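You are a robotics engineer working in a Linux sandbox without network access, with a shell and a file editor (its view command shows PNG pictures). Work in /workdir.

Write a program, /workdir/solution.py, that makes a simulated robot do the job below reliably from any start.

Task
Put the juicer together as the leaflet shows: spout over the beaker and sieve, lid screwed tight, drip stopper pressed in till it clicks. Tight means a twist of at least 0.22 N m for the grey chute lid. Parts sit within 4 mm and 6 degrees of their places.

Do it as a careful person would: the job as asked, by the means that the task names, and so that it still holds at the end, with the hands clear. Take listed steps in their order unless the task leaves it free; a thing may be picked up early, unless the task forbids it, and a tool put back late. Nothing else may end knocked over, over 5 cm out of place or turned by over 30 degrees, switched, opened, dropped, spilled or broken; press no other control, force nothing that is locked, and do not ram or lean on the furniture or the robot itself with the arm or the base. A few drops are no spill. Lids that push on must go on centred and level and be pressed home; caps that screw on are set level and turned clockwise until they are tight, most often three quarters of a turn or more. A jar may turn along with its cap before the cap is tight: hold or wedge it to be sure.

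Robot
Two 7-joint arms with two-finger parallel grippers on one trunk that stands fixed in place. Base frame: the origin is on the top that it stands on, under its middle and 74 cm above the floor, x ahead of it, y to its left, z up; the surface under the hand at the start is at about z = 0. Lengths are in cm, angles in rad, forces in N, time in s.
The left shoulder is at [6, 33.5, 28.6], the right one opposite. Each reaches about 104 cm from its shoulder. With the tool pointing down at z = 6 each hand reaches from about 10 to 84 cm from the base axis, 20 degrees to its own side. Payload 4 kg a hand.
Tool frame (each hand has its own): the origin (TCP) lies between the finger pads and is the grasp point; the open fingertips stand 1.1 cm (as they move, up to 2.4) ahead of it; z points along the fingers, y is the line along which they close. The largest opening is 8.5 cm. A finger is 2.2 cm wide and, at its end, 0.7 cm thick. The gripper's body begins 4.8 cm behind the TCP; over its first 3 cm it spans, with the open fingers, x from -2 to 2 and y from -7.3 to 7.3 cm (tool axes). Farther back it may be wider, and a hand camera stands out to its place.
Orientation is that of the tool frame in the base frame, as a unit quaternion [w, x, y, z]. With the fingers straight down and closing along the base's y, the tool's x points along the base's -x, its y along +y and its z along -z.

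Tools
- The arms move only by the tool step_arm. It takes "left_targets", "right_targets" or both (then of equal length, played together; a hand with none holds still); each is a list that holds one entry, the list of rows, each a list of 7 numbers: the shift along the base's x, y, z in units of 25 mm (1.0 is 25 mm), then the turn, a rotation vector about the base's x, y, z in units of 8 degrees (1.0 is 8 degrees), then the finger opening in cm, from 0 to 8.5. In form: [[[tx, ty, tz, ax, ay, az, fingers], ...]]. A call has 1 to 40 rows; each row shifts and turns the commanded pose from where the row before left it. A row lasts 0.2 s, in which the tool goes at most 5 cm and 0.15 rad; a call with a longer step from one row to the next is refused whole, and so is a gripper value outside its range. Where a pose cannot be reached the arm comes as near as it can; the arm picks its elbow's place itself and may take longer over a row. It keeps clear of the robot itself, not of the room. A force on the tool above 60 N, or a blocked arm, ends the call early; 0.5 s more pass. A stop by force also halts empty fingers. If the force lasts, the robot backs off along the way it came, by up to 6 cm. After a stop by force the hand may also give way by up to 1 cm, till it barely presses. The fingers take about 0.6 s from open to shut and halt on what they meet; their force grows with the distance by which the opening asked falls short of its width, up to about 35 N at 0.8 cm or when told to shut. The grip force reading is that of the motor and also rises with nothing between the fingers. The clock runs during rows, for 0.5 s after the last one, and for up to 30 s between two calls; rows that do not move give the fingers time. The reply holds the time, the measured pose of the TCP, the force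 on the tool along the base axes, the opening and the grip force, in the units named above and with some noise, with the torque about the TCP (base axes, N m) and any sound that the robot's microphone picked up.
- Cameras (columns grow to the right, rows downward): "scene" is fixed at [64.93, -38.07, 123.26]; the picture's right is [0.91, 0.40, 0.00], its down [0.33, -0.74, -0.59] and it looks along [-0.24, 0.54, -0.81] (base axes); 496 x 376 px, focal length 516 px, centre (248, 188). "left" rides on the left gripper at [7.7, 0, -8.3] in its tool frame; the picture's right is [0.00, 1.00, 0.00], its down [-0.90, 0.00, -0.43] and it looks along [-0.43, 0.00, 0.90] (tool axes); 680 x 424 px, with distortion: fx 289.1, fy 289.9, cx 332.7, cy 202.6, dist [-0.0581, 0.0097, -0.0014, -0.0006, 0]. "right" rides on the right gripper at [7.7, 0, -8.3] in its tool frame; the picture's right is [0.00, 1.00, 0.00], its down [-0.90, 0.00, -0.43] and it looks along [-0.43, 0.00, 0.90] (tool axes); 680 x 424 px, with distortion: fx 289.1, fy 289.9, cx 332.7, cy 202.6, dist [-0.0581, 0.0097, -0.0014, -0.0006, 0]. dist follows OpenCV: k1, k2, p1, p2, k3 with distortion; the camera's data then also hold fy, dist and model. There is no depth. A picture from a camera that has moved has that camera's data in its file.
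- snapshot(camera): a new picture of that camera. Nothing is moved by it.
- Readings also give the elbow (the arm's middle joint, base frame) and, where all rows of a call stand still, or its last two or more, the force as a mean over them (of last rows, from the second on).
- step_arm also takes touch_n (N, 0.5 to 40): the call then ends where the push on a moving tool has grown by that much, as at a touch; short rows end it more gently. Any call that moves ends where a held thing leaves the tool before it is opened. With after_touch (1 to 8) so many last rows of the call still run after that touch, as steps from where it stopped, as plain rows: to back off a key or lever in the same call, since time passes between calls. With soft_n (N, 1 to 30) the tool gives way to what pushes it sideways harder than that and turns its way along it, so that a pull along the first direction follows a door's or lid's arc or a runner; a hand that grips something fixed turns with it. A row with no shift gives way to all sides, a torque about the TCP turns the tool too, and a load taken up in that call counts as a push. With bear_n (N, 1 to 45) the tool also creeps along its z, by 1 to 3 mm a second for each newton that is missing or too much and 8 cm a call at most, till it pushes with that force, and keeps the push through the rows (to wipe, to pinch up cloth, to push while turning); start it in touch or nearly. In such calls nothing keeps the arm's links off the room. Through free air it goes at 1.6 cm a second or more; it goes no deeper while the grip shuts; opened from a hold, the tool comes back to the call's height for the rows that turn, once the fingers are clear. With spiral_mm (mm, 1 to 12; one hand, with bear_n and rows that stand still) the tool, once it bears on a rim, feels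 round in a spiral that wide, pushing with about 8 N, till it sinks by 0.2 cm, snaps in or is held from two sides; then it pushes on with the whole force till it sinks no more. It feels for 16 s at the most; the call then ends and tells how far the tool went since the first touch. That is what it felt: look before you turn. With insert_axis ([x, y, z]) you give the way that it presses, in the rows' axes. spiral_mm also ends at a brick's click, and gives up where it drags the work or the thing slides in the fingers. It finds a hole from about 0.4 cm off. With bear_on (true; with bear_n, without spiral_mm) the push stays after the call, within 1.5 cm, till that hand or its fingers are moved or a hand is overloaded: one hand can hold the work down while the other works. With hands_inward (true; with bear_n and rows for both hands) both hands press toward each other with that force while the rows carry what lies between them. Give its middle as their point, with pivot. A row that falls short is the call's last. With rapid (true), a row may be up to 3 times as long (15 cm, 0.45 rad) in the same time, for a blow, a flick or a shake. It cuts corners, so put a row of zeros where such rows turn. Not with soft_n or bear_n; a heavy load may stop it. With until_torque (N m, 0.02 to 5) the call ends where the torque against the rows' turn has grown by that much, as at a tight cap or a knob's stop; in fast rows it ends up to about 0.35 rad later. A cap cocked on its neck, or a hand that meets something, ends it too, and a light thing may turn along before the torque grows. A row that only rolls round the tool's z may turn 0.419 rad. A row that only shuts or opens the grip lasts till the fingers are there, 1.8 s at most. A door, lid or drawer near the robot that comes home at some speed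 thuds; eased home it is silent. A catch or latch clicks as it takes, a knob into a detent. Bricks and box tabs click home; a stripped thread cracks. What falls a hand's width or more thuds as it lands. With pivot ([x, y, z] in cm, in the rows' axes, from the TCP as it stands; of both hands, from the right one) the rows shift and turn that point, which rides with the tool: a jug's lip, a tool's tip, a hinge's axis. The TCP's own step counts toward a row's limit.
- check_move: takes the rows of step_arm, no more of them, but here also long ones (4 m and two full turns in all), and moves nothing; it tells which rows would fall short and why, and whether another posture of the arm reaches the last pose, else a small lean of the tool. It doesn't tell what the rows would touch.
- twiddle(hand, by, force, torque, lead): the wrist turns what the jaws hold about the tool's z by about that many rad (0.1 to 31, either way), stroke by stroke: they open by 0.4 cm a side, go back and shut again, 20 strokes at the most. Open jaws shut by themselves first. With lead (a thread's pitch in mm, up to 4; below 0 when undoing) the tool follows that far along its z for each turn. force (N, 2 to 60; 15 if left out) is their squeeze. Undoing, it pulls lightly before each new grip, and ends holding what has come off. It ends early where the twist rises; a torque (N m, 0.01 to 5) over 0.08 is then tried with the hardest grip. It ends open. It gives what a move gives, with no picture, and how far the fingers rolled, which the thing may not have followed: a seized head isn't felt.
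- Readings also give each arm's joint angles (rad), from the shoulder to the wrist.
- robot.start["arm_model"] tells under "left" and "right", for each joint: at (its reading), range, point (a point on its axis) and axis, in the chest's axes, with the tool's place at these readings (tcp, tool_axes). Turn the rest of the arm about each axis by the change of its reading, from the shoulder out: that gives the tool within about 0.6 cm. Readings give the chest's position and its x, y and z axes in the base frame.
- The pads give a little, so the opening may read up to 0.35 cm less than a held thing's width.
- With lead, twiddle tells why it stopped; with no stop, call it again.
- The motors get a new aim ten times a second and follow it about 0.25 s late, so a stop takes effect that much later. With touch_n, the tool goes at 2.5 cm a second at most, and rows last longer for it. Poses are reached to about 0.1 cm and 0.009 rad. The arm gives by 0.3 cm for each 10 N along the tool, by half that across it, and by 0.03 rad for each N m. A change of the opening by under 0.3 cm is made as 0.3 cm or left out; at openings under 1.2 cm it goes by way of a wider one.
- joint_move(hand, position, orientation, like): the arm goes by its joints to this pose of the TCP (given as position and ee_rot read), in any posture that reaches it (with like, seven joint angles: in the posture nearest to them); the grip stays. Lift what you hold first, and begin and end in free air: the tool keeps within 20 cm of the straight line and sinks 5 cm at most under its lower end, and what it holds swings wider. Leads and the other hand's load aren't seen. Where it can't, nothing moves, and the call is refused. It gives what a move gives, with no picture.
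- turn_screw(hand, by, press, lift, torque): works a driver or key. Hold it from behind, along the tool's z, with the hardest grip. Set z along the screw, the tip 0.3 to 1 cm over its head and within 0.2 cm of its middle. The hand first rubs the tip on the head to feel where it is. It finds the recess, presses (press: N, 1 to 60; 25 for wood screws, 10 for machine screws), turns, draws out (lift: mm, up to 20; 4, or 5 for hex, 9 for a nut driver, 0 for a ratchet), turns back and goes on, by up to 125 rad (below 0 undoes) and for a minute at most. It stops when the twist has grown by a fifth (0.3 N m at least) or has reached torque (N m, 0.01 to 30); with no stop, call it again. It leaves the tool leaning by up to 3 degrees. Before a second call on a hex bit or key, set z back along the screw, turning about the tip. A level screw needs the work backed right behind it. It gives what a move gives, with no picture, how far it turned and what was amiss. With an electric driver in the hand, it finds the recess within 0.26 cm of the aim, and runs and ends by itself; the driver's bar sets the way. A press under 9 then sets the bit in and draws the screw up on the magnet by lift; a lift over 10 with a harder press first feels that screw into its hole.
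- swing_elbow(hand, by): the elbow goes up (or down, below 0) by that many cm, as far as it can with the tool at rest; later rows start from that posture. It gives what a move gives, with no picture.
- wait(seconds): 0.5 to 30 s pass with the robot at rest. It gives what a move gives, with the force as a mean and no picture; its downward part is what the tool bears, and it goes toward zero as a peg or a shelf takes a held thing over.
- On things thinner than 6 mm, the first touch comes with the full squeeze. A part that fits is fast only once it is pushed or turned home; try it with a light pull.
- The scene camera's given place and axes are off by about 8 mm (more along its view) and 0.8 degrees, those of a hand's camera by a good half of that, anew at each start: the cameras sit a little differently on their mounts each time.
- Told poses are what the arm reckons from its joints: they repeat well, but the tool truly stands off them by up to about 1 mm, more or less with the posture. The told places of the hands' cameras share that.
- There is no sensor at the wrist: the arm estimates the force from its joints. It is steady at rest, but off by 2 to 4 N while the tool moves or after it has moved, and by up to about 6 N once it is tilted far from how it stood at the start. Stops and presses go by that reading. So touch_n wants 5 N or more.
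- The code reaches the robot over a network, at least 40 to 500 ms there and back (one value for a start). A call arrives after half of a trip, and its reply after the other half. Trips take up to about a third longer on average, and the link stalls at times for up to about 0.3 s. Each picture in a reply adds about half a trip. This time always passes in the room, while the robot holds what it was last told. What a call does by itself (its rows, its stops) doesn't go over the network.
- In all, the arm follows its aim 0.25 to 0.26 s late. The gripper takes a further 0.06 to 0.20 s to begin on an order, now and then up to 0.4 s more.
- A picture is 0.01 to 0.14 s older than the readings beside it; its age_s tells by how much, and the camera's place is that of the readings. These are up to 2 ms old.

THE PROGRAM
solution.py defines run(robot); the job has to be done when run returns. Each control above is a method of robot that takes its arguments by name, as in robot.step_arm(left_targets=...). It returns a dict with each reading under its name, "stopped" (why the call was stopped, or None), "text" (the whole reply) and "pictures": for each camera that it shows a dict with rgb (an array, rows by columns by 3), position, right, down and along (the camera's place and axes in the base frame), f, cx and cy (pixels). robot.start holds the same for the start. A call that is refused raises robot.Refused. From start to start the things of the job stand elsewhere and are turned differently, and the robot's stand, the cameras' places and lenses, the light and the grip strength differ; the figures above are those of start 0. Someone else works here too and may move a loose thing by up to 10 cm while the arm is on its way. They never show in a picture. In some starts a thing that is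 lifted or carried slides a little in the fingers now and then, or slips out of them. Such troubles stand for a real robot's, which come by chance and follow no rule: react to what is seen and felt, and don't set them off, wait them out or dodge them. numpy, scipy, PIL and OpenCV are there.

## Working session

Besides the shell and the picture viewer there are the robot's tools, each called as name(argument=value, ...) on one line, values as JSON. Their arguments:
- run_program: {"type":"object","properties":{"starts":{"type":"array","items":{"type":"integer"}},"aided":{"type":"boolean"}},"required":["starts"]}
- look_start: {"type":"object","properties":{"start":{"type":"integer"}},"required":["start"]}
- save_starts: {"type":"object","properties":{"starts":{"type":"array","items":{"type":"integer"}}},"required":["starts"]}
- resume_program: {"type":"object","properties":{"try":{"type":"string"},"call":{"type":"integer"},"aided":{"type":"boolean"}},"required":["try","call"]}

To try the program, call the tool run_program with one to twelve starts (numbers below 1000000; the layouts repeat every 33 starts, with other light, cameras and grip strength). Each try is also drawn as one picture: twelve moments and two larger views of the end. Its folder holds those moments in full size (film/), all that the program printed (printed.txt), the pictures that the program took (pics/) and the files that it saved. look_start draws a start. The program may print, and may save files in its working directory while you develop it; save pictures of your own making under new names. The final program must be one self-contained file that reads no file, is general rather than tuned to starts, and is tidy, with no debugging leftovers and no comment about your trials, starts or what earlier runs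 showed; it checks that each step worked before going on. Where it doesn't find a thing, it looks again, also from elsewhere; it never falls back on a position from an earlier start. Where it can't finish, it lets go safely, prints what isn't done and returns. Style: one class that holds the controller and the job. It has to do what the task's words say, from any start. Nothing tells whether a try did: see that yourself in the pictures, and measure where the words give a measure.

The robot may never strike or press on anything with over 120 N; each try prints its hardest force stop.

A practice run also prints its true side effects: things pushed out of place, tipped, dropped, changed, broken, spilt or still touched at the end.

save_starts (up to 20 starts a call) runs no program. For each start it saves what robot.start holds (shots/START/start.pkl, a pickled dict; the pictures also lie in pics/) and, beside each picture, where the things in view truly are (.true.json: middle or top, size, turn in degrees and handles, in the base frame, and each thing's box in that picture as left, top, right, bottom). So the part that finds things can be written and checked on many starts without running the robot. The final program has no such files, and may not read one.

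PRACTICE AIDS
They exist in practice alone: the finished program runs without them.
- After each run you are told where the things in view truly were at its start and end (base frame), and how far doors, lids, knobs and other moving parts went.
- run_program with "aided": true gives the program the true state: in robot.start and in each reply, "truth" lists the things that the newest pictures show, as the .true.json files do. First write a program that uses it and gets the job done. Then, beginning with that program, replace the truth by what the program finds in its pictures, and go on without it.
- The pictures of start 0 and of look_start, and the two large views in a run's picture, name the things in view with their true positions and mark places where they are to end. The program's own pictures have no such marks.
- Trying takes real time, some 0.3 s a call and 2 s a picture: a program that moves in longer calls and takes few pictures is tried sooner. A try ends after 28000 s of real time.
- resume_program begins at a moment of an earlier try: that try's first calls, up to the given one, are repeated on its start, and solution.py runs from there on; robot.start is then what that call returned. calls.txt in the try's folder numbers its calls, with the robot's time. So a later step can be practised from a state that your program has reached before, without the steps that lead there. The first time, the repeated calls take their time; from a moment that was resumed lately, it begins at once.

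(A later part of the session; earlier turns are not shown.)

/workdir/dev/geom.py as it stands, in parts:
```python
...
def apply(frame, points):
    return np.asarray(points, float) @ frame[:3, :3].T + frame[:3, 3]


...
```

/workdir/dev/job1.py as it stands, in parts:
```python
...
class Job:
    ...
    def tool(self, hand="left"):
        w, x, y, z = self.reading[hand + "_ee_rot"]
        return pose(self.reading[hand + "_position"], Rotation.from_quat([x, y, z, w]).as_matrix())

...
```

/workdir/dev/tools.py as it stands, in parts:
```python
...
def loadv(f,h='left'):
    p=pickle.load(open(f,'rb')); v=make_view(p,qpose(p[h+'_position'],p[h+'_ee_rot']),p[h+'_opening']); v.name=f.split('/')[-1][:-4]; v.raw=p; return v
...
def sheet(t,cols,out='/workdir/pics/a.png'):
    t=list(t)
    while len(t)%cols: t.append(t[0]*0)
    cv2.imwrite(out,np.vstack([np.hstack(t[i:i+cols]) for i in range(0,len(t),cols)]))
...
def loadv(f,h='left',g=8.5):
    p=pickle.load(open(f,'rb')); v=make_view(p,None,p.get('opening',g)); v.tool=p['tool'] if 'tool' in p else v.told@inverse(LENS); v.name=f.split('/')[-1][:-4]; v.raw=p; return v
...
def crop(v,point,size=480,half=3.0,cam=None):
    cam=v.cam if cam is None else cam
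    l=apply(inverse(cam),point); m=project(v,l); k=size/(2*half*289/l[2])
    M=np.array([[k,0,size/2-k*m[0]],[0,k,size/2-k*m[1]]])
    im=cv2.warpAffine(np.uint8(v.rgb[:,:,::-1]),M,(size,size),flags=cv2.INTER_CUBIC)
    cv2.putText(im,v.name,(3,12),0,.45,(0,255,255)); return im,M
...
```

run_program(starts=[0,21], aided=true)

```text
start 0: the program ran to its end; ended at 202 s after 141 calls; force stops 0; side effects: juicer seal is still touched; juicer bowl is still touched; picture: runs/011_start0/film.png
truly, at the start (base frame, cm): orange beaker middle [41.0, 17.5, 5.1], turned 90.0 degrees; black pulp cup middle [41.7, 51.7, 5.1], turned 90.0 degrees; white sieve middle [41.0, 26.5, 2.4], turned 90.0 degrees; grey juicing bowl middle [20.0, 6.6, 3.9], turned 90.0 degrees; red seal middle [41.0, 33.5, 1.6], turned 90.0 degrees; green wiper ring middle [33.0, 70.5, 3.9], turned 90.0 degrees; strainer basket middle [32.5, 0.5, 4.4], turned 90.0 degrees; brown auger middle [32.5, 10.5, 3.8], turned 90.0 degrees; cream hopper middle [33.9, 58.3, 3.0], turned 90.0 degrees; black pusher middle [21.5, 69.5, 5.3], turned 90.0 degrees; yellow pulp gate middle [41.0, 45.3, 2.7], turned 90.0 degrees; grey chute lid middle [20.7, 57.8, 4.9], turned 90.0 degrees; orange drip stopper middle [41.0, 39.5, 2.4], turned 90.0 degrees; juicer base middle [23.5, 35.0, 8.2], turned 90.0 degrees; juicer board middle [29.5, 35.0, 1.1], turned 90.0 degrees
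truly, at the end (base frame, cm): orange beaker middle [23.5, 25.2, 5.7], turned 45.0 degrees; black pulp cup middle [23.4, 45.0, 5.7], turned 105.0 degrees; white sieve middle [23.5, 25.2, 9.6], turned -15.0 degrees; grey juicing bowl middle [23.6, 35.2, 16.3], turned 94.0 degrees; red seal middle [23.9, 35.1, 16.1], turned 91.0 degrees; green wiper ring middle [33.0, 70.5, 3.9], turned 90.0 degrees; strainer basket middle [32.5, 0.5, 4.4], turned 90.0 degrees; brown auger middle [32.5, 10.5, 3.8], turned 90.0 degrees; cream hopper middle [33.9, 58.3, 3.0], turned 90.0 degrees; black pusher middle [21.5, 69.5, 5.3], turned 90.0 degrees; yellow pulp gate middle [22.9, 43.3, 16.5], turned 94.0 degrees; grey chute lid middle [20.7, 57.8, 4.9], turned 90.0 degrees; orange drip stopper middle [24.2, 26.6, 17.3], turned -11.0 degrees; juicer base middle [23.5, 35.0, 8.2], turned 90.0 degrees; juicer board middle [29.5, 35.0, 1.1], turned 90.0 degrees; juicer leaflet middle [-1.0, 64.8, 13.3], turned 83.0 degrees
.   0.  ] [ 0.7 -1.   0.1] 0.73 
   fit bowl [0.009 0.124 0.   ] [0.   0.   0.18] [0.23] -> [23.49 35.09 10.95]
   off [0.01 0.05 0.14] [-0.1  0.4 -0.5]
  [130] 184s l {'touch_n': 7} [23.69, 35.04, 16.87] yaw -164.2 tilt 7.1 F [-3.4, -1.7, -3.7] Mz -0.03 g 3.46 4.2 j4 2.53 j7 0.80 lag [ 0.09 -0.03  3.46]  
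   short 2.95
  [131] 197s l {'bear_n': 10, 'spiral_mm': 3, 'insert_axis': [0, 0, -1]} [23.77, 35.1, 16.72] yaw -164.2 tilt 7.1 F [-1.1, -1.2, -2.9] Mz 0.07 g 3.46 4.6 j4 2.53 j7 0.80 lag [0. 0. 0.]  
   short 2.8
  [132] snap left
   grip seal [ 0.08  0.01 -0.06] [-0.  -0.4 -0. ] 0.58 | loose [0.   0.01 0.03] [ 0.4 -7.8  0.1] 0.73 SLID
  [133] 198s l  [23.77, 35.1, 16.72] yaw -164.2 tilt 7.1 F [-1.1, -1.1, -2.9] Mz 0.07 g 3.46 4.6 j4 2.53 j7 0.80 lag [ 0.46  0.1  -1.26]  
  [134] snap left
   grip seal [-0.01 -0.01  0.01] [ 0. -0.  0.] 0.71 | loose [-0.02 -0.01  0.02] [ 0.1 -0.3  0. ] 0.73 
   fit bowl [0.112 0.092 0.001] [ 0.01 -0.    0.93] [0.29] -> [23.59 35.06 10.95]
   off [-0.3  -0.03 -1.32] [-0.5  7.5  0.3]
  [135] 199s l  [23.79, 35.06, 16.91] yaw -164.2 tilt 7.4 F [-2.4, -0.4, -2.9] Mz 0.02 g 3.46 4.9 j4 2.53 j7 0.80 lag [ 0.93  0.17 -2.34]  
  [136] snap left
   grip seal [ 0.02 -0.05  0.02] [0. 0. 0.] 0.73 | loose [ 0.01 -0.05  0.03] [ 0.2 -0.   0.1] 0.73 
   fit bowl [ 0.042 -0.11  -0.   ] [-0.    0.    0.68] [0.21] -> [23.52 34.86 10.95]
   off [-0.35 -0.03 -1.14] [-0.5  7.2  0.3]
  [137] 200s l  [23.81, 35.09, 17.02] yaw -164.2 tilt 7.6 F [-5.3, -1.1, -2.4] Mz 0.0 g 3.46 4.1 j4 2.53 j7 0.81 lag [ 1.43  0.32 -3.32]  
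  [138] snap left
   grip seal [ 0.   -0.01  0.01] [ 0. -0.  0.] 0.72 | loose [-0.01 -0.02  0.02] [ 0.3 -0.1  0.1] 0.71 
   fit bowl [ 0.164  0.1   -0.   ] [-0.    0.01  0.05] [0.29] -> [23.64 35.07 10.95]
   off [-0.38 -0.04 -1.03] [-0.5  7.   0.3]
  [139] 201s l  [23.82, 35.07, 17.17] yaw -164.2 tilt 7.9 F [-3.7, -1.7, -3.3] Mz 0.02 g 3.46 4.6 j4 2.53 j7 0.83 lag [ 1.94  0.4  -4.14]  
  [140] snap left
   grip seal [ 0.01 -0.03  0.01] [ 0. -0.  0.] 0.72 | loose [-0.   -0.03  0.01] [ 0.2 -0.2  0.1] 0.72 
   fit bowl [ 0.173  0.1   -0.001] [0.   0.   0.38] [0.29] -> [23.65 35.07 10.95]
   off [-0.4  -0.04 -0.88] [-0.4  6.7  0.3]
  [141] 202s l  [23.82, 35.05, 17.28] yaw -164.3 tilt 8.2 F [-3.9, -2.4, -3.7] Mz 0.0 g 3.46 4.7 j4 2.53 j7 0.83 lag [ 2.44  0.49 -4.84]  
SETBACK seal does not go in
   TRUTH {'name': 'red seal', 'centre': [23.9, 35.1, 16.1], 'size': [3.6, 3.6, 1.3], 'yaw': 91.0, 'tilt': 5, 'foot_top_z': [15.2, 16.9]}

start 21: the program ran to its end; ended at 217 s after 143 calls; force stops 0; side effects: juicer seal is still touched; picture: runs/011_start21/film.png
truly, at the start (base frame, cm): orange beaker middle [41.0, 17.5, 5.1], turned 90.0 degrees; black pulp cup middle [41.7, 51.7, 5.1], turned 90.0 degrees; white sieve middle [41.0, 26.5, 2.4], turned 90.0 degrees; grey juicing bowl middle [20.0, 6.6, 3.9], turned 90.0 degrees; red seal middle [41.0, 33.5, 1.6], turned 90.0 degrees; green wiper ring middle [33.0, 70.5, 3.9], turned 90.0 degrees; strainer basket middle [32.5, 0.5, 4.4], turned 90.0 degrees; brown auger middle [32.5, 10.5, 3.8], turned 90.0 degrees; cream hopper middle [33.9, 58.3, 3.0], turned 90.0 degrees; black pusher middle [21.5, 69.5, 5.3], turned 90.0 degrees; yellow pulp gate middle [41.0, 45.3, 2.7], turned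 90.0 degrees; grey chute lid middle [20.7, 57.8, 4.9], turned 90.0 degrees; orange drip stopper middle [41.0, 39.5, 2.4], turned 90.0 degrees; juicer base middle [23.5, 35.0, 8.2], turned 90.0 degrees; juicer board middle [29.5, 35.0, 1.1], turned 90.0 degrees; juicer leaflet middle [0.9, 64.2, 13.3], turned 89.0 degrees
truly, at the end (base frame, cm): orange beaker middle [23.6, 25.0, 5.7], turned 46.0 degrees; black pulp cup middle [23.5, 45.0, 5.7], turned 105.0 degrees; white sieve middle [23.6, 25.1, 9.6], turned -15.0 degrees; grey juicing bowl middle [23.7, 35.1, 16.3], turned 88.0 degrees; red seal middle [23.8, 35.0, 15.9], turned 90.0 degrees; green wiper ring middle [33.0, 70.5, 3.9], turned 90.0 degrees; strainer basket middle [32.5, 0.5, 4.4], turned 90.0 degrees; brown auger middle [32.5, 10.5, 3.8], turned 90.0 degrees; cream hopper middle [33.9, 58.3, 3.0], turned 90.0 degrees; black pusher middle [21.5, 69.5, 5.3], turned 90.0 degrees; yellow pulp gate middle [23.9, 43.2, 16.7], turned 88.0 degrees; grey chute lid middle [20.7, 57.8, 4.9], turned 90.0 degrees; orange drip stopper middle [23.3, 26.4, 17.0], turned 7.0 degrees; juicer base middle [23.5, 35.0, 8.2], turned 90.0 degrees; juicer board middle [29.5, 35.0, 1.1], turned 90.0 degrees; juicer leaflet middle [0.9, 64.2, 13.3], turned 89.0 degrees
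] 0.77 
   fit bowl [-0.044  0.048  0.   ] [0.   0.   0.17] [0.23] -> [23.46 35.05 10.98]
   off [ 0.13  0.03 -0.02] [ 0.2  0.3 -0.1]
  [132] 199s l {'touch_n': 7} [23.59, 35.04, 17.06] yaw -165.2 tilt 7.3 F [-3.4, -1.5, -2.8] Mz 0.1 g 3.48 9.7 j4 2.53 j7 0.89 lag [0.05 0.03 2.95]  
   short 2.62
  [133] 212s l {'bear_n': 10, 'spiral_mm': 3, 'insert_axis': [0, 0, -1]} [23.69, 35.06, 16.93] yaw -165.2 tilt 7.1 F [-4.3, -0.7, -2.6] Mz 0.06 g 3.48 9.5 j4 2.53 j7 0.88 lag [0. 0. 0.]  
   short 2.49
  [134] snap left
   grip seal [ 0.03  0.   -0.05] [ 0.  -0.3  0. ] 0.62 | loose [ 0.04 -0.    0.02] [-0.6 -8.1 -0.1] 0.8 SLID
  [135] 213s l  [23.7, 35.07, 17.06] yaw -165.2 tilt 7.1 F [-3.7, -1.5, -3.5] Mz -0.05 g 3.48 9.5 j4 2.53 j7 0.87 lag [ 0.49  0.12 -1.42]  
  [136] snap left
   grip seal [-0.   -0.02  0.02] [-0.   0.  -0.1] 0.83 | loose [-0.01 -0.02  0.03] [-0.3  0.  -0.1] 0.84 
   fit bowl [ 0.139 -0.018  0.   ] [-0.   -0.    0.07] [0.29] -> [23.64 34.98 10.98]
   off [-0.32  0.02 -1.49] [ 0.5  8.4 -0.2]
  [137] 214s l  [23.72, 35.02, 17.32] yaw -165.1 tilt 8.0 F [-4.5, -0.2, -3.8] Mz -0.07 g 3.48 10.0 j4 2.53 j7 0.89 lag [ 0.99  0.21 -2.6 ]  
  [138] snap left
   grip seal [ 0.05 -0.02 -0.  ] [-0.  -0.6 -0. ] 0.82 | loose [ 0.03 -0.02  0.03] [-0.1 -2.4 -0. ] 0.85 
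   fit bowl [ 0.05  -0.056 -0.   ] [ 0.   -0.    0.47] [0.27] -> [23.55 34.94 10.98]
   off [-0.41 -0.04 -1.2 ] [ 0.3  8.2 -0.2]
  [139] 215s l  [23.72, 35.0, 17.44] yaw -165.1 tilt 8.1 F [-5.9, 0.2, -4.7] Mz -0.14 g 3.48 9.0 j4 2.53 j7 0.89 lag [ 1.55  0.29 -3.61]  
  [140] snap left
   grip seal [ 0.02 -0.03 -0.02] [-0.  -0.6 -0. ] 0.81 | loose [ 0.01 -0.03  0.  ] [-0.1 -2.6 -0. ] 0.84 
   fit bowl [ 0.177 -0.045  0.001] [-0.01  0.01  0.48] [0.3] -> [23.68 34.95 10.98]
   off [-0.38 -0.06 -1.07] [ 0.   8.  -0.3]
  [141] 216s l  [23.72, 35.01, 17.53] yaw -165.3 tilt 8.4 F [-5.9, 0.6, -5.0] Mz -0.11 g 3.48 9.2 j4 2.53 j7 0.91 lag [ 2.07  0.38 -4.53]  
  [142] snap left
   grip seal [ 0.03 -0.01  0.  ] [-0.  -0.6 -0. ] 0.81 | loose [ 0.01 -0.    0.05] [-0.1 -2.7 -0. ] 0.84 
   fit bowl [ 0.051  0.064 -0.   ] [0.   0.   0.45] [0.25] -> [23.55 35.06 10.98]
   off [-0.41 -0.07 -1.01] [ 0.3  7.8 -0.3]
  [143] 217s l  [23.71, 35.0, 17.63] yaw -165.1 tilt 8.8 F [-5.8, 0.5, -5.4] Mz -0.16 g 3.48 9.6 j4 2.53 j7 0.91 lag [ 2.62  0.45 -5.36]  
SETBACK seal does not go in
   TRUTH {'name': 'red seal', 'centre': [23.8, 35.0, 15.9], 'size': [3.6, 3.6, 1.3], 'yaw': 90.0, 'tilt': 9, 'foot_top_z': [14.9, 16.9]}
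```

```bash
cd /workdir; grep -v "snap" runs/011_start0/printed.txt | sed 's/stopped in row \([0-9]*\) (left hand): the force on the tool changed by as much as was asked.*/TOUCH/' | cut -c1-250 | sed -n '1,12p;/^gate plan/,$p' | head -90;  grep "RESULT\|TRUTH\|SETBACK\|short\|mount\|SLID" runs/011_start21/printed.txt | cut -c1-200
```

```text
  [1] 3s r  [35.08, -24.98, 34.95] yaw 0.0 tilt 0.0 F [-0.1, -0.3, 0.1] Mz 0.07 g 8.5 0.0 j4 1.75 j7 2.87 lag [0. 0. 0.]  
  [2] 9s l  [29.1, 65.05, 33.44] yaw 180.0 tilt 16.1 F [-0.7, -1.6, -0.2] Mz 0.18 g 8.5 0.0 j4 1.70 j7 1.26 lag [-0.02  0.05  0.13]  
  [4] 12s l  [29.14, 34.91, 33.25] yaw 180.0 tilt 16.1 F [-0.4, -0.5, -1.1] Mz 0.1 g 8.5 0.0 j4 2.10 j7 0.44 lag [-0.   -0.04  0.08]  
  [6] 16s l  [29.15, 5.02, 33.31] yaw -179.9 tilt 15.7 F [-1.7, -0.3, -0.6] Mz -0.04 g 8.5 0.0 j4 1.76 j7 -0.42 lag [ 0.03 -0.02  0.08]  
  [8] 19s l  [24.19, 30.88, 24.91] yaw 99.8 tilt 4.9 F [-1.0, -0.7, 0.6] Mz 0.13 g 8.5 0.2 j4 2.23 j7 1.36 lag [-0.03  0.08  0.13]  
  [10] 23s l  [31.66, 34.93, 19.43] yaw -179.8 tilt 35.0 F [-2.1, -0.9, 0.5] Mz -0.09 g 8.5 0.0 j4 1.79 j7 -0.22 lag [0.06 0.01 0.2 ]  
  [12] 25s l  [31.3, 35.03, 30.87] yaw 179.9 tilt 4.9 F [0.3, -1.0, -0.6] Mz 0.08 g 8.5 0.0 j4 1.90 j7 0.12 lag [0.02 0.04 0.18]  
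  [14] 28s l  [24.79, 38.48, 23.99] yaw -110.2 tilt 5.3 F [-0.6, -0.6, 1.2] Mz 0.08 g 8.5 0.1 j4 2.21 j7 -0.68 lag [ 0.02 -0.03  0.18]  
  [16] 31s l  [26.91, 32.21, 23.79] yaw -40.0 tilt 30.4 F [-2.2, 0.9, -0.6] Mz 0.16 g 8.5 0.0 j4 1.97 j7 -1.97 lag [0.05 0.02 0.18]  
mount [ 0.02  -0.118  0.156 -0.004 -0.002  0.008] base [23.474 34.973  0.948] 0.07768841177625939 [0.83 0.7  0.79 0.78 0.85]
cup plan 0.0 0.02 lean -10 yaws -135 -120
  [18] 37s l  [41.86, 51.8, 20.69] yaw -134.9 tilt 10.1 F [-0.3, -0.7, -0.2] Mz 0.02 g 7.46 0.2 j4 1.61 j7 0.31 lag [0.11 0.02 0.1 ]  
gate plan 0.05 2.28 lean 0 yaws 180 -180
  [78] 117s l  [41.07, 45.29, 16.55] yaw 180.0 tilt 0.5 F [-0.7, 0.1, -0.3] Mz 0.13 g 2.8 0.1 j4 1.95 j7 0.11 lag [ 0.05 -0.02 -0.  ]  
   fit gate [ 0.022  0.027 -0.015] [-0.   -0.    2.02] [0.72] -> [40.98 45.27  0.93]
  [80] 118s l  [40.95, 45.28, 7.93] yaw -177.8 tilt 0.4 F [-0.2, -1.5, 0.2] Mz 0.0 g 2.8 0.0 j4 2.07 j7 -0.04 lag [ 0.02 -0.01 -0.02]  
   fit gate [ 0.004  0.004 -0.037] [-0.    0.   -1.09] [0.71 0.66] -> [40.97 45.27  0.9 ]
  [82] 120s l {'touch_n': 8} [41.01, 45.31, 5.48] yaw -178.9 tilt 0.4 F [-1.0, -0.2, 0.2] Mz 0.06 g 2.8 0.2 j4 2.08 j7 -0.05 lag [ 0.06  0.03 -0.1 ]  
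  [83] 121s l  [41.02, 45.34, 5.6] yaw -178.9 tilt 0.4 F [-0.8, -1.0, -0.1] Mz 0.07 g 1.19 34.4 j4 2.08 j7 -0.05 lag [0.07 0.06 0.02]  
   grip gate [ 0.01  0.08 -0.01] [ 0.   0.  -0.2] 0.62 | loose [ 0.    0.02 -0.12] [0.6 7.  2.6] 0.67 
  [85] 123s l  [41.03, 45.34, 8.61] yaw -178.9 tilt 0.4 F [-1.0, 0.2, -0.4] Mz 0.12 g 1.19 34.6 j4 2.05 j7 -0.01 lag [0.08 0.06 0.03]  
  [86] 126s l  [23.43, 43.2, 19.51] yaw 179.9 tilt 0.3 F [-0.1, -0.5, -0.2] Mz 0.03 g 1.19 34.4 j4 2.34 j7 0.61 lag [ 0.   -0.08 -0.06]  
   grip gate [-0.03 -0.03  0.  ] [-0.  -0.3 -0.2] 0.72 | loose [-0.06 -0.03 -0.08] [ 0.3  7.  -0.2] 0.73 
   fit bowl [-0.034 -0.055  0.008] [-0.03  0.01 -0.36] [0.56] -> [23.44 34.91 10.96]
   off [ 0.12 -0.06 -0.09] [-0.2  0.2  0.4]
  [88] 129s l {'touch_n': 7} [23.62, 43.35, 16.95] yaw 179.3 tilt 0.4 F [-1.4, -0.8, 2.9] Mz -0.02 g 1.19 35.1 j4 2.40 j7 0.58 lag [0.07 0.01 0.04]  
   short -0.3
   grip gate [ 0.12 -0.07 -0.04] [-0.   0.  -0.4] 0.75 | loose [ 0.27 -0.08 -0.31] [-0.4  6.3 -0.3] 0.54 
  [90] 130s l  [23.62, 43.38, 16.83] yaw 179.4 tilt 0.4 F [-0.7, -1.7, 0.3] Mz -0.05 g 1.99 0.0 j4 2.40 j7 0.58 lag [ 0.07  0.04 -0.08]  
  [91] 132s l  [23.56, 43.28, 23.88] yaw 179.4 tilt 0.3 F [-2.1, 0.3, -2.0] Mz -0.05 g 1.99 0.0 j4 2.24 j7 0.70 lag [ 0.01 -0.06 -0.03]  
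   fit gate [0.029 0.173 0.021] [ 0.99  0.07 -0.72] [0.79] -> [23.69 43.11 12.57]
   RESULT gate [ 0.23 -0.16  0.02] 1.5 178.9 0.79
   TRUTH {'name': 'yellow pulp gate', 'centre': [23.6, 43.2, 14.3], 'size': [1.2, 2.6, 3.6], 'yaw': 89.0, 'tilt': 0, 'foot_top_z': [12.5, 16.1]}
stopper plan 0.05 2.12 lean 0 yaws -135 135
  [93] 134s l  [41.08, 39.46, 15.75] yaw -134.8 tilt 0.4 F [0.1, -0.5, 0.0] Mz 0.06 g 3.29 0.1 j4 2.01 j7 -0.81 lag [ 0.09 -0.1  -0.08]  
   fit stopper [ 0.028 -0.02  -0.004] [-0. -0.  0.] [0.89] -> [40.97 39.49  1.24]
  [95] 136s l  [40.89, 39.61, 7.09] yaw -134.8 tilt 0.0 F [-0.3, -0.4, 0.7] Mz 0.1 g 3.29 0.2 j4 2.12 j7 -0.92 lag [ 0.02  0.02 -0.09]  
   fit stopper [0.009 0.02  0.011] [-0. -0.  0.] [0.86 0.84] -> [40.97 39.47  1.26]
  [97] 138s l {'touch_n': 8} [40.96, 39.45, 4.85] yaw -135.3 tilt 0.1 F [-0.6, -0.3, -0.1] Mz 0.13 g 3.29 0.0 j4 2.14 j7 -0.97 lag [ 0.   -0.01 -0.05]  
  [98] 139s l  [40.96, 39.45, 4.85] yaw -135.3 tilt 0.1 F [-0.7, -0.3, -0.1] Mz 0.13 g 1.61 35.0 j4 2.14 j7 -0.97 lag [ 0.   -0.01 -0.05]  
   grip stopper [-0.    0.02  0.02] [-0.  -0.3 -0. ] 0.78 | loose [ 0.1   0.02 -0.07] [-0.2 -3.8 -0. ] 0.77 
  [100] 140s l  [41.02, 39.47, 7.96] yaw -135.3 tilt 0.1 F [-0.7, -0.7, -2.3] Mz 0.09 g 1.61 35.1 j4 2.11 j7 -0.92 lag [0.06 0.01 0.06]  
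  [101] 144s l  [23.42, 26.4, 18.43] yaw 135.0 tilt 0.4 F [-1.4, 0.3, 1.1] Mz 0.03 g 1.65 34.8 j4 2.40 j7 0.64 lag [-0.   -0.   -0.02]  
   grip stopper [ 0.01  0.05 -0.  ] [0.1 0.  0. ] 0.73 | loose [ 0.05  0.08 -0.15] [ 0.8 12.4 -0.1] 0.75 
   fit bowl [-0.051  0.053  0.003] [ 0.   -0.02 -0.21] [0.55] -> [23.43 35.02 10.95]
   off [-0.07 -0.09 -0.08] [-0.1  0.1  0.4]
  [103] 146s l {'touch_n': 7} [23.54, 26.38, 17.23] yaw 134.5 tilt 0.6 F [-2.5, -4.1, 2.3] Mz 0.13 g 1.65 34.7 j4 2.43 j7 0.62 lag [0. 0. 0.] TOUCH
   short 0.22
   grip stopper [ 0.    0.05 -0.02] [0.  0.1 0. ] 0.76 | loose [ 0.19  0.02 -0.23] [-0.1 -3.2  0. ] 0.82 
  [105] 148s l {'bear_n': 15} [23.53, 26.3, 16.99] yaw 134.4 tilt 0.8 F [-4.3, -6.6, 14.0] Mz 0.1 g 1.65 35.1 j4 2.44 j7 0.61 lag [0. 0. 0.]  
  [106] 150s l {'bear_n': 25} [23.56, 26.29, 16.35] yaw 134.4 tilt 0.5 F [-5.7, -3.9, 24.1] Mz 0.05 g 1.65 34.2 j4 2.45 j7 0.56 lag [0. 0. 0.]  
  [107] 152s l  [23.54, 26.3, 16.54] yaw 134.5 tilt 0.4 F [-1.0, -0.6, -0.6] Mz 0.0 g 2.45 0.0 j4 2.44 j7 0.57 lag [-0.02  0.01  0.19]  
  [108] 153s l  [23.51, 26.53, 18.26] yaw 134.5 tilt 0.6 F [-1.6, 0.3, -1.6] Mz 0.03 g 2.45 0.0 j4 2.40 j7 0.66 lag [-0.05  0.24 -0.59]  
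  [109] 154s l  [23.52, 26.52, 18.29] yaw 134.5 tilt 0.6 F [-1.1, 0.4, 0.5] Mz 0.04 g 0.0 26.1 j4 2.40 j7 0.66 lag [-0.04  0.23 -0.56]  
  [110] 156s l {'touch_n': 6} [23.58, 26.45, 17.9] yaw 134.5 tilt 0.6 F [-1.8, 0.4, 1.5] Mz 0.06 g 0.0 24.5 j4 2.41 j7 0.64 lag [0. 0. 0.] TOUCH
  [112] 159s l {'bear_n': 45} [23.69, 26.45, 17.35] yaw 134.5 tilt 0.3 F [-7.7, 3.8, 43.7] Mz 0.08 g 0.0 25.0 j4 2.42 j7 0.60 lag [0. 0. 0.]  
  [113] 160s l  [23.46, 26.54, 22.96] yaw 134.5 tilt 0.6 F [-0.5, -0.7, -1.8] Mz 0.11 g 0.0 25.1 j4 2.29 j7 0.76 lag [-0.23  0.09 -1.39]  
   fit stopper [ 0.279 -0.173 -0.08 ] [-0.31 -0.    0.  ] [0.78] -> [23.46 26.52 13.32]
   RESULT stopper [-0.04  0.15 -0.08] 0.2 134.6 0.78
   TRUTH {'name': 'orange drip stopper', 'centre': [23.5, 26.5, 14.6], 'size': [1.7, 1.7, 2.4], 'yaw': -15.0, 'tilt': 0, 'foot_top_z': [13.4, 15.8]}
seal plan 0.0 11.26 lean -3 yaws -165 -165
  [115] 164s l  [41.12, 33.48, 14.88] yaw -165.1 tilt 3.4 F [-0.5, -2.0, -0.3] Mz 0.1 g 5.25 0.0 j4 1.99 j7 -0.49 lag [-0.17  0.05 -1.37]  
   fit seal [ 0.009 -0.004 -0.018] [ 0. -0.  0.] [0.89] -> [40.99 33.5   0.93]
  [117] 165s l  [40.92, 33.53, 5.45] yaw -165.2 tilt 3.0 F [-0.8, -0.4, 0.5] Mz 0.16 g 5.25 0.1 j4 2.11 j7 -0.60 lag [-0.3   0.07 -1.44]  
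   fit seal [0.007 0.016 0.01 ] [-0. -0.  0.] [0.88 0.87] -> [40.99 33.48  0.94]
  [119] 167s l {'touch_n': 8} [41.16, 33.51, 3.9] yaw -164.7 tilt 3.0 F [-2.0, -1.6, 0.4] Mz 0.17 g 5.25 0.0 j4 2.11 j7 -0.63 lag [-0.19  0.07 -1.39]  
  [120] 168s l  [41.17, 33.48, 3.93] yaw -164.7 tilt 3.0 F [-1.9, -2.2, -0.4] Mz 0.17 g 3.25 3.5 j4 2.10 j7 -0.63 lag [-0.18  0.04 -1.36]  
   grip seal [-0.07  0.09  0.04] [-0.  -0.1 -0. ] 0.69 | loose [-0.24  0.05  0.3 ] [ 0.6 -1.7 -0. ] 0.74 
  [122] 169s l  [41.15, 33.47, 6.91] yaw -164.7 tilt 2.9 F [-0.8, -1.0, -1.7] Mz 0.23 g 3.25 2.8 j4 2.09 j7 -0.59 lag [-0.2   0.03 -1.38]  
  [123] 172s l  [23.65, 35.11, 19.23] yaw -164.7 tilt 3.0 F [-0.5, -0.9, -0.1] Mz 0.2 g 3.25 3.5 j4 2.37 j7 -0.02 lag [-0.25  0.03 -1.34]  
   grip seal [ 0.01 -0.05  0.02] [ 0.1 -0.4 -0. ] 0.71 | loose [-0.17 -0.06  0.3 ] [ 0.1 -2.8  0. ] 0.79 
   fit bowl [0.044 0.071 0.009] [ 0.  -0.  -0.1] [0.57] -> [23.52 35.04 10.96]
   off [ 0.09 -0.   -0.  ] [-0.1  0.5  0. ]
  [125] 176s l {'touch_n': 7} [23.82, 35.21, 15.82] yaw -164.6 tilt 2.4 F [-1.3, -0.9, -3.7] Mz 0.17 g 3.46 5.9 j4 2.45 j7 -0.11 lag [0. 0. 0.] TOUCH
   short 0.65
  [126] 180s l {'bear_n': 10, 'spiral_mm': 3, 'insert_axis': [0, 0, -1]} [23.78, 35.16, 14.74] yaw -165.1 tilt 2.3 F [-1.3, -1.7, -2.4] Mz 0.19 g 3.46 4.8 j4 2.47 j7 -0.15 lag [0. 0. 0.] stopped in row 2 (left hand): it sank and bears again, or is he
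   short -0.43
   grip seal [ 0.05 -0.03 -0.  ] [-0.  -0.2  0. ] 0.28 | loose [ 0.07 -0.03 -1.2 ] [-0.5 -9.6 -0. ] 0.71 SLID
  [128] 182s l  [23.45, 35.08, 18.11] yaw -165.0 tilt 6.7 F [-2.4, -2.1, -3.7] Mz -0.08 g 3.46 5.3 j4 2.51 j7 0.05 lag [-0.12 -0.03  0.11]  
   grip seal [ 0.03  0.01 -0.01] [ 0.1 -0.3  0.1] 0.71 | loose [0.02 0.   0.  ] [ 0.7 -1.   0.1] 0.73 
   fit bowl [0.009 0.124 0.   ] [0.   0.   0.18] [0.23] -> [23.49 35.09 10.95]
   off [0.01 0.05 0.14] [-0.1  0.4 -0.5]
  [130] 184s l {'touch_n': 7} [23.69, 35.04, 16.87] yaw -164.2 tilt 7.1 F [-3.4, -1.7, -3.7] Mz -0.03 g 3.46 4.2 j4 2.53 j7 0.80 lag [ 0.09 -0.03  3.46]  
   short 2.95
  [131] 197s l {'bear_n': 10, 'spiral_mm': 3, 'insert_axis': [0, 0, -1]} [23.77, 35.1, 16.72] yaw -164.2 tilt 7.1 F [-1.1, -1.2, -2.9] Mz 0.07 g 3.46 4.6 j4 2.53 j7 0.80 lag [0. 0. 0.]  
   short 2.8
   grip seal [ 0.08  0.01 -0.06] [-0.  -0.4 -0. ] 0.58 | loose [0.   0.01 0.03] [ 0.4 -7.8  0.1] 0.73 SLID
  [133] 198s l  [23.77, 35.1, 16.72] yaw -164.2 tilt 7.1 F [-1.1, -1.1, -2.9] Mz 0.07 g 3.46 4.6 j4 2.53 j7 0.80 lag [ 0.46  0.1  -1.26]  
   grip seal [-0.01 -0.01  0.01] [ 0. -0.  0.] 0.71 | loose [-0.02 -0.01  0.02] [ 0.1 -0.3  0. ] 0.73 
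   fit bowl [0.112 0.092 0.001] [ 0.01 -0.    0.93] [0.29] -> [23.59 35.06 10.95]
mount [-0.166 -0.026  0.106 -0.009  0.002  0.004] base [23.514 35.001  0.978] 0.1263262149582445 [0.85 0.74 0.82 0.82 0.85]
   grip cup [-0.25 -0.05 -0.09] [ 0.1  0.3 -0.1] 0.53 | loose [-0.03 -0.01 -0.55] [-0.1 -0.7  0. ] 0.85 SLID
   short 0.04
   RESULT cup [0.12 0.11 0.07] 0.7 -119.9 0.8
   TRUTH {'name': 'black pulp cup', 'centre': [23.5, 45.0, 5.7], 'size': [5.8, 5.8, 8.4], 'yaw': 105.0, 'tilt': 0, 'foot_top_z': [1.5, 9.9]}
   short 0.13
   RESULT beaker [-0.    0.03  0.03] 0.0 120.1 0.87
   TRUTH {'name': 'orange beaker', 'centre': [23.5, 25.0, 5.7], 'size': [5.8, 5.8, 8.4], 'yaw': 45.0, 'tilt': 0, 'foot_top_z': [1.5, 9.9]}
   short 0.08
   RESULT sieve [-0.05 -0.04  0.11] 0.1 -0.0 0.96
   TRUTH {'name': 'white sieve', 'centre': [23.5, 25.0, 9.6], 'size': [5.9, 5.9, 2.9], 'yaw': -15.0, 'tilt': 0, 'foot_top_z': [8.1, 11.0]}
   short 0.04
   RESULT bowl [-0.03 -0.    0.02] 0.0 -0.2 0.69
   TRUTH {'name': 'grey juicing bowl', 'centre': [23.5, 35.1, 13.9], 'size': [19.8, 10.8, 6.0], 'yaw': 90.0, 'tilt': 0, 'foot_top_z': [10.9, 16.9]}
   short -0.27
   RESULT gate [ 0.08 -0.04 -0.12] 1.3 179.3 0.84
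   TRUTH {'name': 'yellow pulp gate', 'centre': [23.6, 43.2, 14.3], 'size': [1.2, 2.6, 3.6], 'yaw': 90.0, 'tilt': 0, 'foot_top_z': [12.5, 16.1]}
   short 0.41
   RESULT stopper [-0.25 -0.04 -0.05] 0.2 135.2 0.33
   TRUTH {'name': 'orange drip stopper', 'centre': [23.4, 26.6, 19.7], 'size': [1.7, 1.7, 2.4], 'yaw': 11.0, 'tilt': 7, 'foot_top_z': [18.3, 21.0]}
   short 0.86
   short 0.08
   grip seal [-0.24 -0.09 -0.05] [ 0.1  0.  -0. ] 0.39 | loose [ 0.02 -0.05 -0.66] [  0.5 -10.2   0. ] 0.75 SLID
   short 2.62
   short 2.49
   grip seal [ 0.03  0.   -0.05] [ 0.  -0.3  0. ] 0.62 | loose [ 0.04 -0.    0.02] [-0.6 -8.1 -0.1] 0.8 SLID
SETBACK seal does not go in
   TRUTH {'name': 'red seal', 'centre': [23.8, 35.0, 15.9], 'size': [3.6, 3.6, 1.3], 'yaw': 90.0, 'tilt': 9, 'foot_top_z': [14.9, 16.9]}
```

View /workdir/runs/011_start0/film.png

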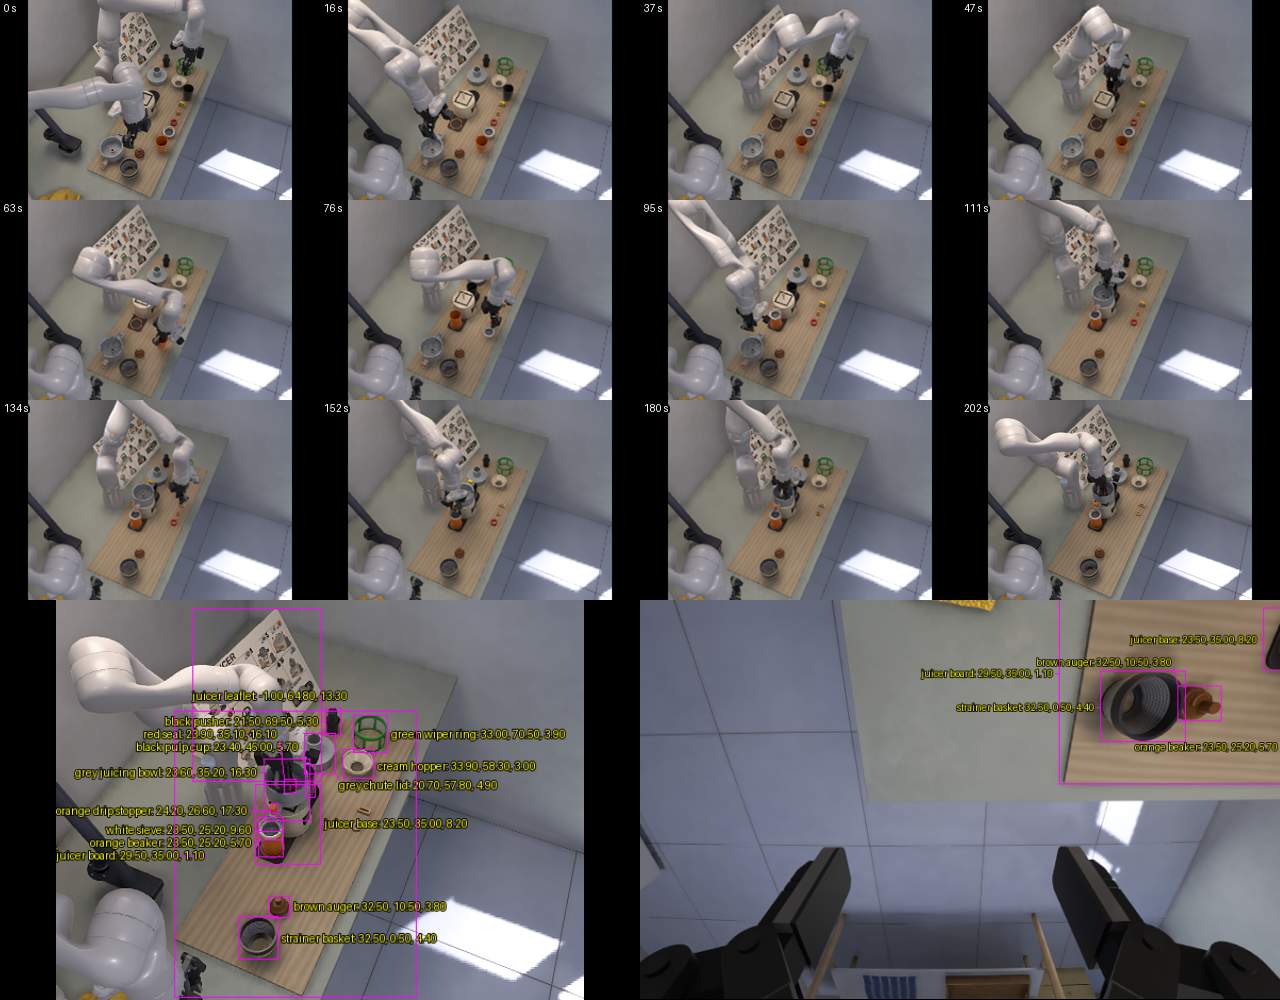

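```bash
cd /workdir; grep "^  \[111\]" runs/011_start0/printed.txt; grep -v "\] snap" runs/011_start21/printed.txt | sed 's/stopped in row \([0-9]*\) (left hand): the force on the tool changed by as much as was asked.*/TOUCH/' | cut -c1-330 | sed -n '/^stopper plan/,/^seal plan/p' | tail -22; grep -n "126\]" runs/011_start0/printed.txt; cat > /tmp/a.py <<'EOF'
exec(open('/workdir/dev/tools.py').read())
T=[]
for r,n in (('0',121),('0',124),('0',127),('21',129)):
    v=loadv('/workdir/runs/011_start%s/v%03d.pkl'%(r,n)); s=v.state
    print([t for t in v.raw['truth'] if 'seal' in t['name'] or 'bowl' in t['name']], v.tool[:3,3])
    im,M=crop(v,apply(v.tool,(0,0,2)),half=3.5,size=480); T.append(im)
for r,n in (('0',104),('0',114)):
    v=loadv('/workdir/runs/011_start%s/v%03d.pkl'%(r,n)); s=v.state
    print([t for t in v.raw['truth'] if 'stopper' in t['name']], v.tool[:3,3])
    im,M=crop(v,(23.5,26.4,14.5),half=3,size=480); T.append(im)
sheet(T,3)
EOF
python3 /tmp/a.py
```

```text
  [111] 157s l {'bear_n': 30} [23.67, 26.49, 17.43] yaw 134.5 tilt 0.4 F [-5.4, 1.6, 30.8] Mz 0.1 g 0.0 25.1 j4 2.42 j7 0.61 lag [0. 0. 0.]  ['heard: snap']
   grip stopper [-0.03  0.    0.01] [ 0.  -0.3 -0. ] 0.81 | loose [ 0.08 -0.   -0.1 ] [ 0.1 -3.6  0. ] 0.87 
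  [102] 142s l  [41.01, 39.53, 7.86] yaw -135.1 tilt 0.1 F [0.6, -1.1, 0.4] Mz -0.19 g 1.56 40.9 j4 2.12 j7 -0.82 lag [ 0.   -0.01 -0.1 ]  
  [103] 146s l  [23.52, 26.4, 18.5] yaw 135.2 tilt 0.5 F [-0.2, -3.2, -0.1] Mz 0.0 g 1.64 40.5 j4 2.40 j7 0.59 lag [-0.03  0.04 -0.09]  
   grip stopper [ 0.05  0.03 -0.  ] [ 0. -0. -0.] 0.74 | loose [ 0.1   0.03 -0.05] [-0.  -0.7 -0. ] 0.78 
   fit bowl [-0.015  0.049  0.003] [ 0.01 -0.02  0.21] [0.59] -> [23.49 35.05 10.98]
   off [-0.02 -0.06  0.  ] [-0.  -0.1  0.1]
  [105] 148s l {'touch_n': 7} [23.61, 26.35, 17.41] yaw 135.2 tilt 0.6 F [-1.4, -3.3, 3.0] Mz -0.12 g 1.64 40.6 j4 2.43 j7 0.56 lag [0. 0. 0.] TOUCH
   short 0.41
   grip stopper [ 0.05  0.01 -0.01] [-0.  0. -0.] 0.82 | loose [ 0.1   0.01 -0.08] [-0.3 -0.6 -0. ] 0.83 
  [107] 150s l {'bear_n': 15} [23.64, 26.27, 17.01] yaw 135.1 tilt 0.7 F [-1.3, -5.9, 3.4] Mz 0.08 g 1.64 40.7 j4 2.43 j7 0.55 lag [0. 0. 0.]  
  [108] 151s l {'bear_n': 25} [23.68, 26.22, 16.34] yaw 135.1 tilt 0.4 F [-5.0, -5.5, 23.3] Mz 0.16 g 1.64 40.2 j4 2.44 j7 0.51 lag [0. 0. 0.]  
  [109] 154s l  [23.68, 26.22, 16.53] yaw 135.2 tilt 0.3 F [0.3, -1.1, -1.1] Mz -0.1 g 2.44 0.0 j4 2.44 j7 0.51 lag [0.   0.   0.19]  
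  [110] 155s l  [23.58, 26.44, 18.03] yaw 135.2 tilt 0.4 F [-0.7, -0.9, -0.4] Mz -0.18 g 2.44 0.0 j4 2.41 j7 0.57 lag [-0.1   0.22 -0.81]  
  [111] 156s l  [23.58, 26.44, 18.02] yaw 135.2 tilt 0.4 F [-0.7, -1.0, -0.3] Mz -0.2 g 1.64 40.5 j4 2.41 j7 0.57 lag [-0.1   0.22 -0.82]  
  [112] 157s l {'touch_n': 6} [23.64, 26.33, 17.78] yaw 135.2 tilt 0.4 F [-0.9, -3.9, 1.5] Mz 0.03 g 1.64 40.7 j4 2.41 j7 0.56 lag [0. 0. 0.] TOUCH
  [113] 158s l {'bear_n': 30} [23.76, 26.13, 17.12] yaw 135.1 tilt 0.7 F [-4.8, -9.2, 27.5] Mz 0.05 g 1.64 41.3 j4 2.43 j7 0.54 lag [0. 0. 0.]  
  [114] 160s l {'bear_n': 45} [23.78, 26.03, 16.16] yaw 135.1 tilt 0.6 F [-5.2, -9.9, 31.6] Mz 0.07 g 1.72 40.6 j4 2.45 j7 0.49 lag [0. 0. 0.]  ['heard: snap']
  [115] 161s l  [23.51, 26.58, 22.05] yaw 135.2 tilt 0.3 F [-1.2, 0.1, -0.6] Mz -0.18 g 1.68 40.6 j4 2.31 j7 0.65 lag [-0.27  0.55 -1.11]  
   fit stopper [ 0.383  0.182 -0.046] [-0.1   0.17 -0.  ] [0.33] -> [23.24 26.36 13.38]
   RESULT stopper [-0.25 -0.04 -0.05] 0.2 135.2 0.33
   TRUTH {'name': 'orange drip stopper', 'centre': [23.4, 26.6, 19.7], 'size': [1.7, 1.7, 2.4], 'yaw': 11.0, 'tilt': 7, 'foot_top_z': [18.3, 21.0]}
seal plan 0.0 11.2 lean -3 yaws -165 -165
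207:  [126] 180s l {'bear_n': 10, 'spiral_mm': 3, 'insert_axis': [0, 0, -1]} [23.78, 35.16, 14.74] yaw -165.1 tilt 2.3 F [-1.3, -1.7, -2.4] Mz 0.19 g 3.46 4.8 j4 2.47 j7 -0.15 lag [0. 0. 0.] stopped in row 2 (left hand): it sank and bears again, or is held from two sides; the commanded pose is now the measured one ['the left tool went since the first touch: [0.01, -0.01, -0.86]']
[{'name': 'grey juicing bowl', 'centre': [23.5, 35.2, 13.9], 'size': [19.8, 10.8, 6.0], 'yaw': 90.0, 'tilt': 0, 'foot_top_z': [10.9, 16.9]}, {'name': 'red seal', 'centre': [41.0, 33.4, 1.6], 'size': [3.6, 3.6, 1.3], 'yaw': 90.0, 'tilt': 0, 'foot_top_z': [0.9, 2.2]}] [41.17 33.48  3.93]
[{'name': 'grey juicing bowl', 'centre': [23.5, 35.2, 13.9], 'size': [19.8, 10.8, 6.0], 'yaw': 90.0, 'tilt': 0, 'foot_top_z': [10.9, 16.9]}, {'name': 'red seal', 'centre': [23.5, 35.1, 16.8], 'size': [3.6, 3.6, 1.3], 'yaw': 90.0, 'tilt': 0, 'foot_top_z': [16.2, 17.5]}] [23.65 35.11 19.23]
[{'name': 'grey juicing bowl', 'centre': [23.4, 35.2, 14.0], 'size': [19.8, 10.8, 6.0], 'yaw': 90.0, 'tilt': 1, 'foot_top_z': [10.8, 17.1]}, {'name': 'red seal', 'centre': [23.6, 35.1, 13.6], 'size': [3.6, 3.6, 1.3], 'yaw': 90.0, 'tilt': 8, 'foot_top_z': [12.6, 14.5]}] [23.78 35.16 14.74]
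[{'name': 'grey juicing bowl', 'centre': [23.5, 35.2, 13.9], 'size': [19.8, 10.8, 6.0], 'yaw': 90.0, 'tilt': 0, 'foot_top_z': [10.9, 16.9]}, {'name': 'red seal', 'centre': [23.6, 35.2, 13.5], 'size': [3.6, 3.6, 1.3], 'yaw': 92.0, 'tilt': 10, 'foot_top_z': [12.5, 14.5]}] [23.85 35.29 15.22]
[{'name': 'orange drip stopper', 'centre': [23.6, 26.3, 14.8], 'size': [1.7, 1.7, 2.4], 'yaw': 0.0, 'tilt': 1, 'foot_top_z': [13.6, 16.0]}] [23.54 26.38 17.23]
[{'name': 'orange drip stopper', 'centre': [23.5, 26.5, 14.6], 'size': [1.7, 1.7, 2.4], 'yaw': -15.0, 'tilt': 0, 'foot_top_z': [13.4, 15.8]}] [23.46 26.54 22.96]
```

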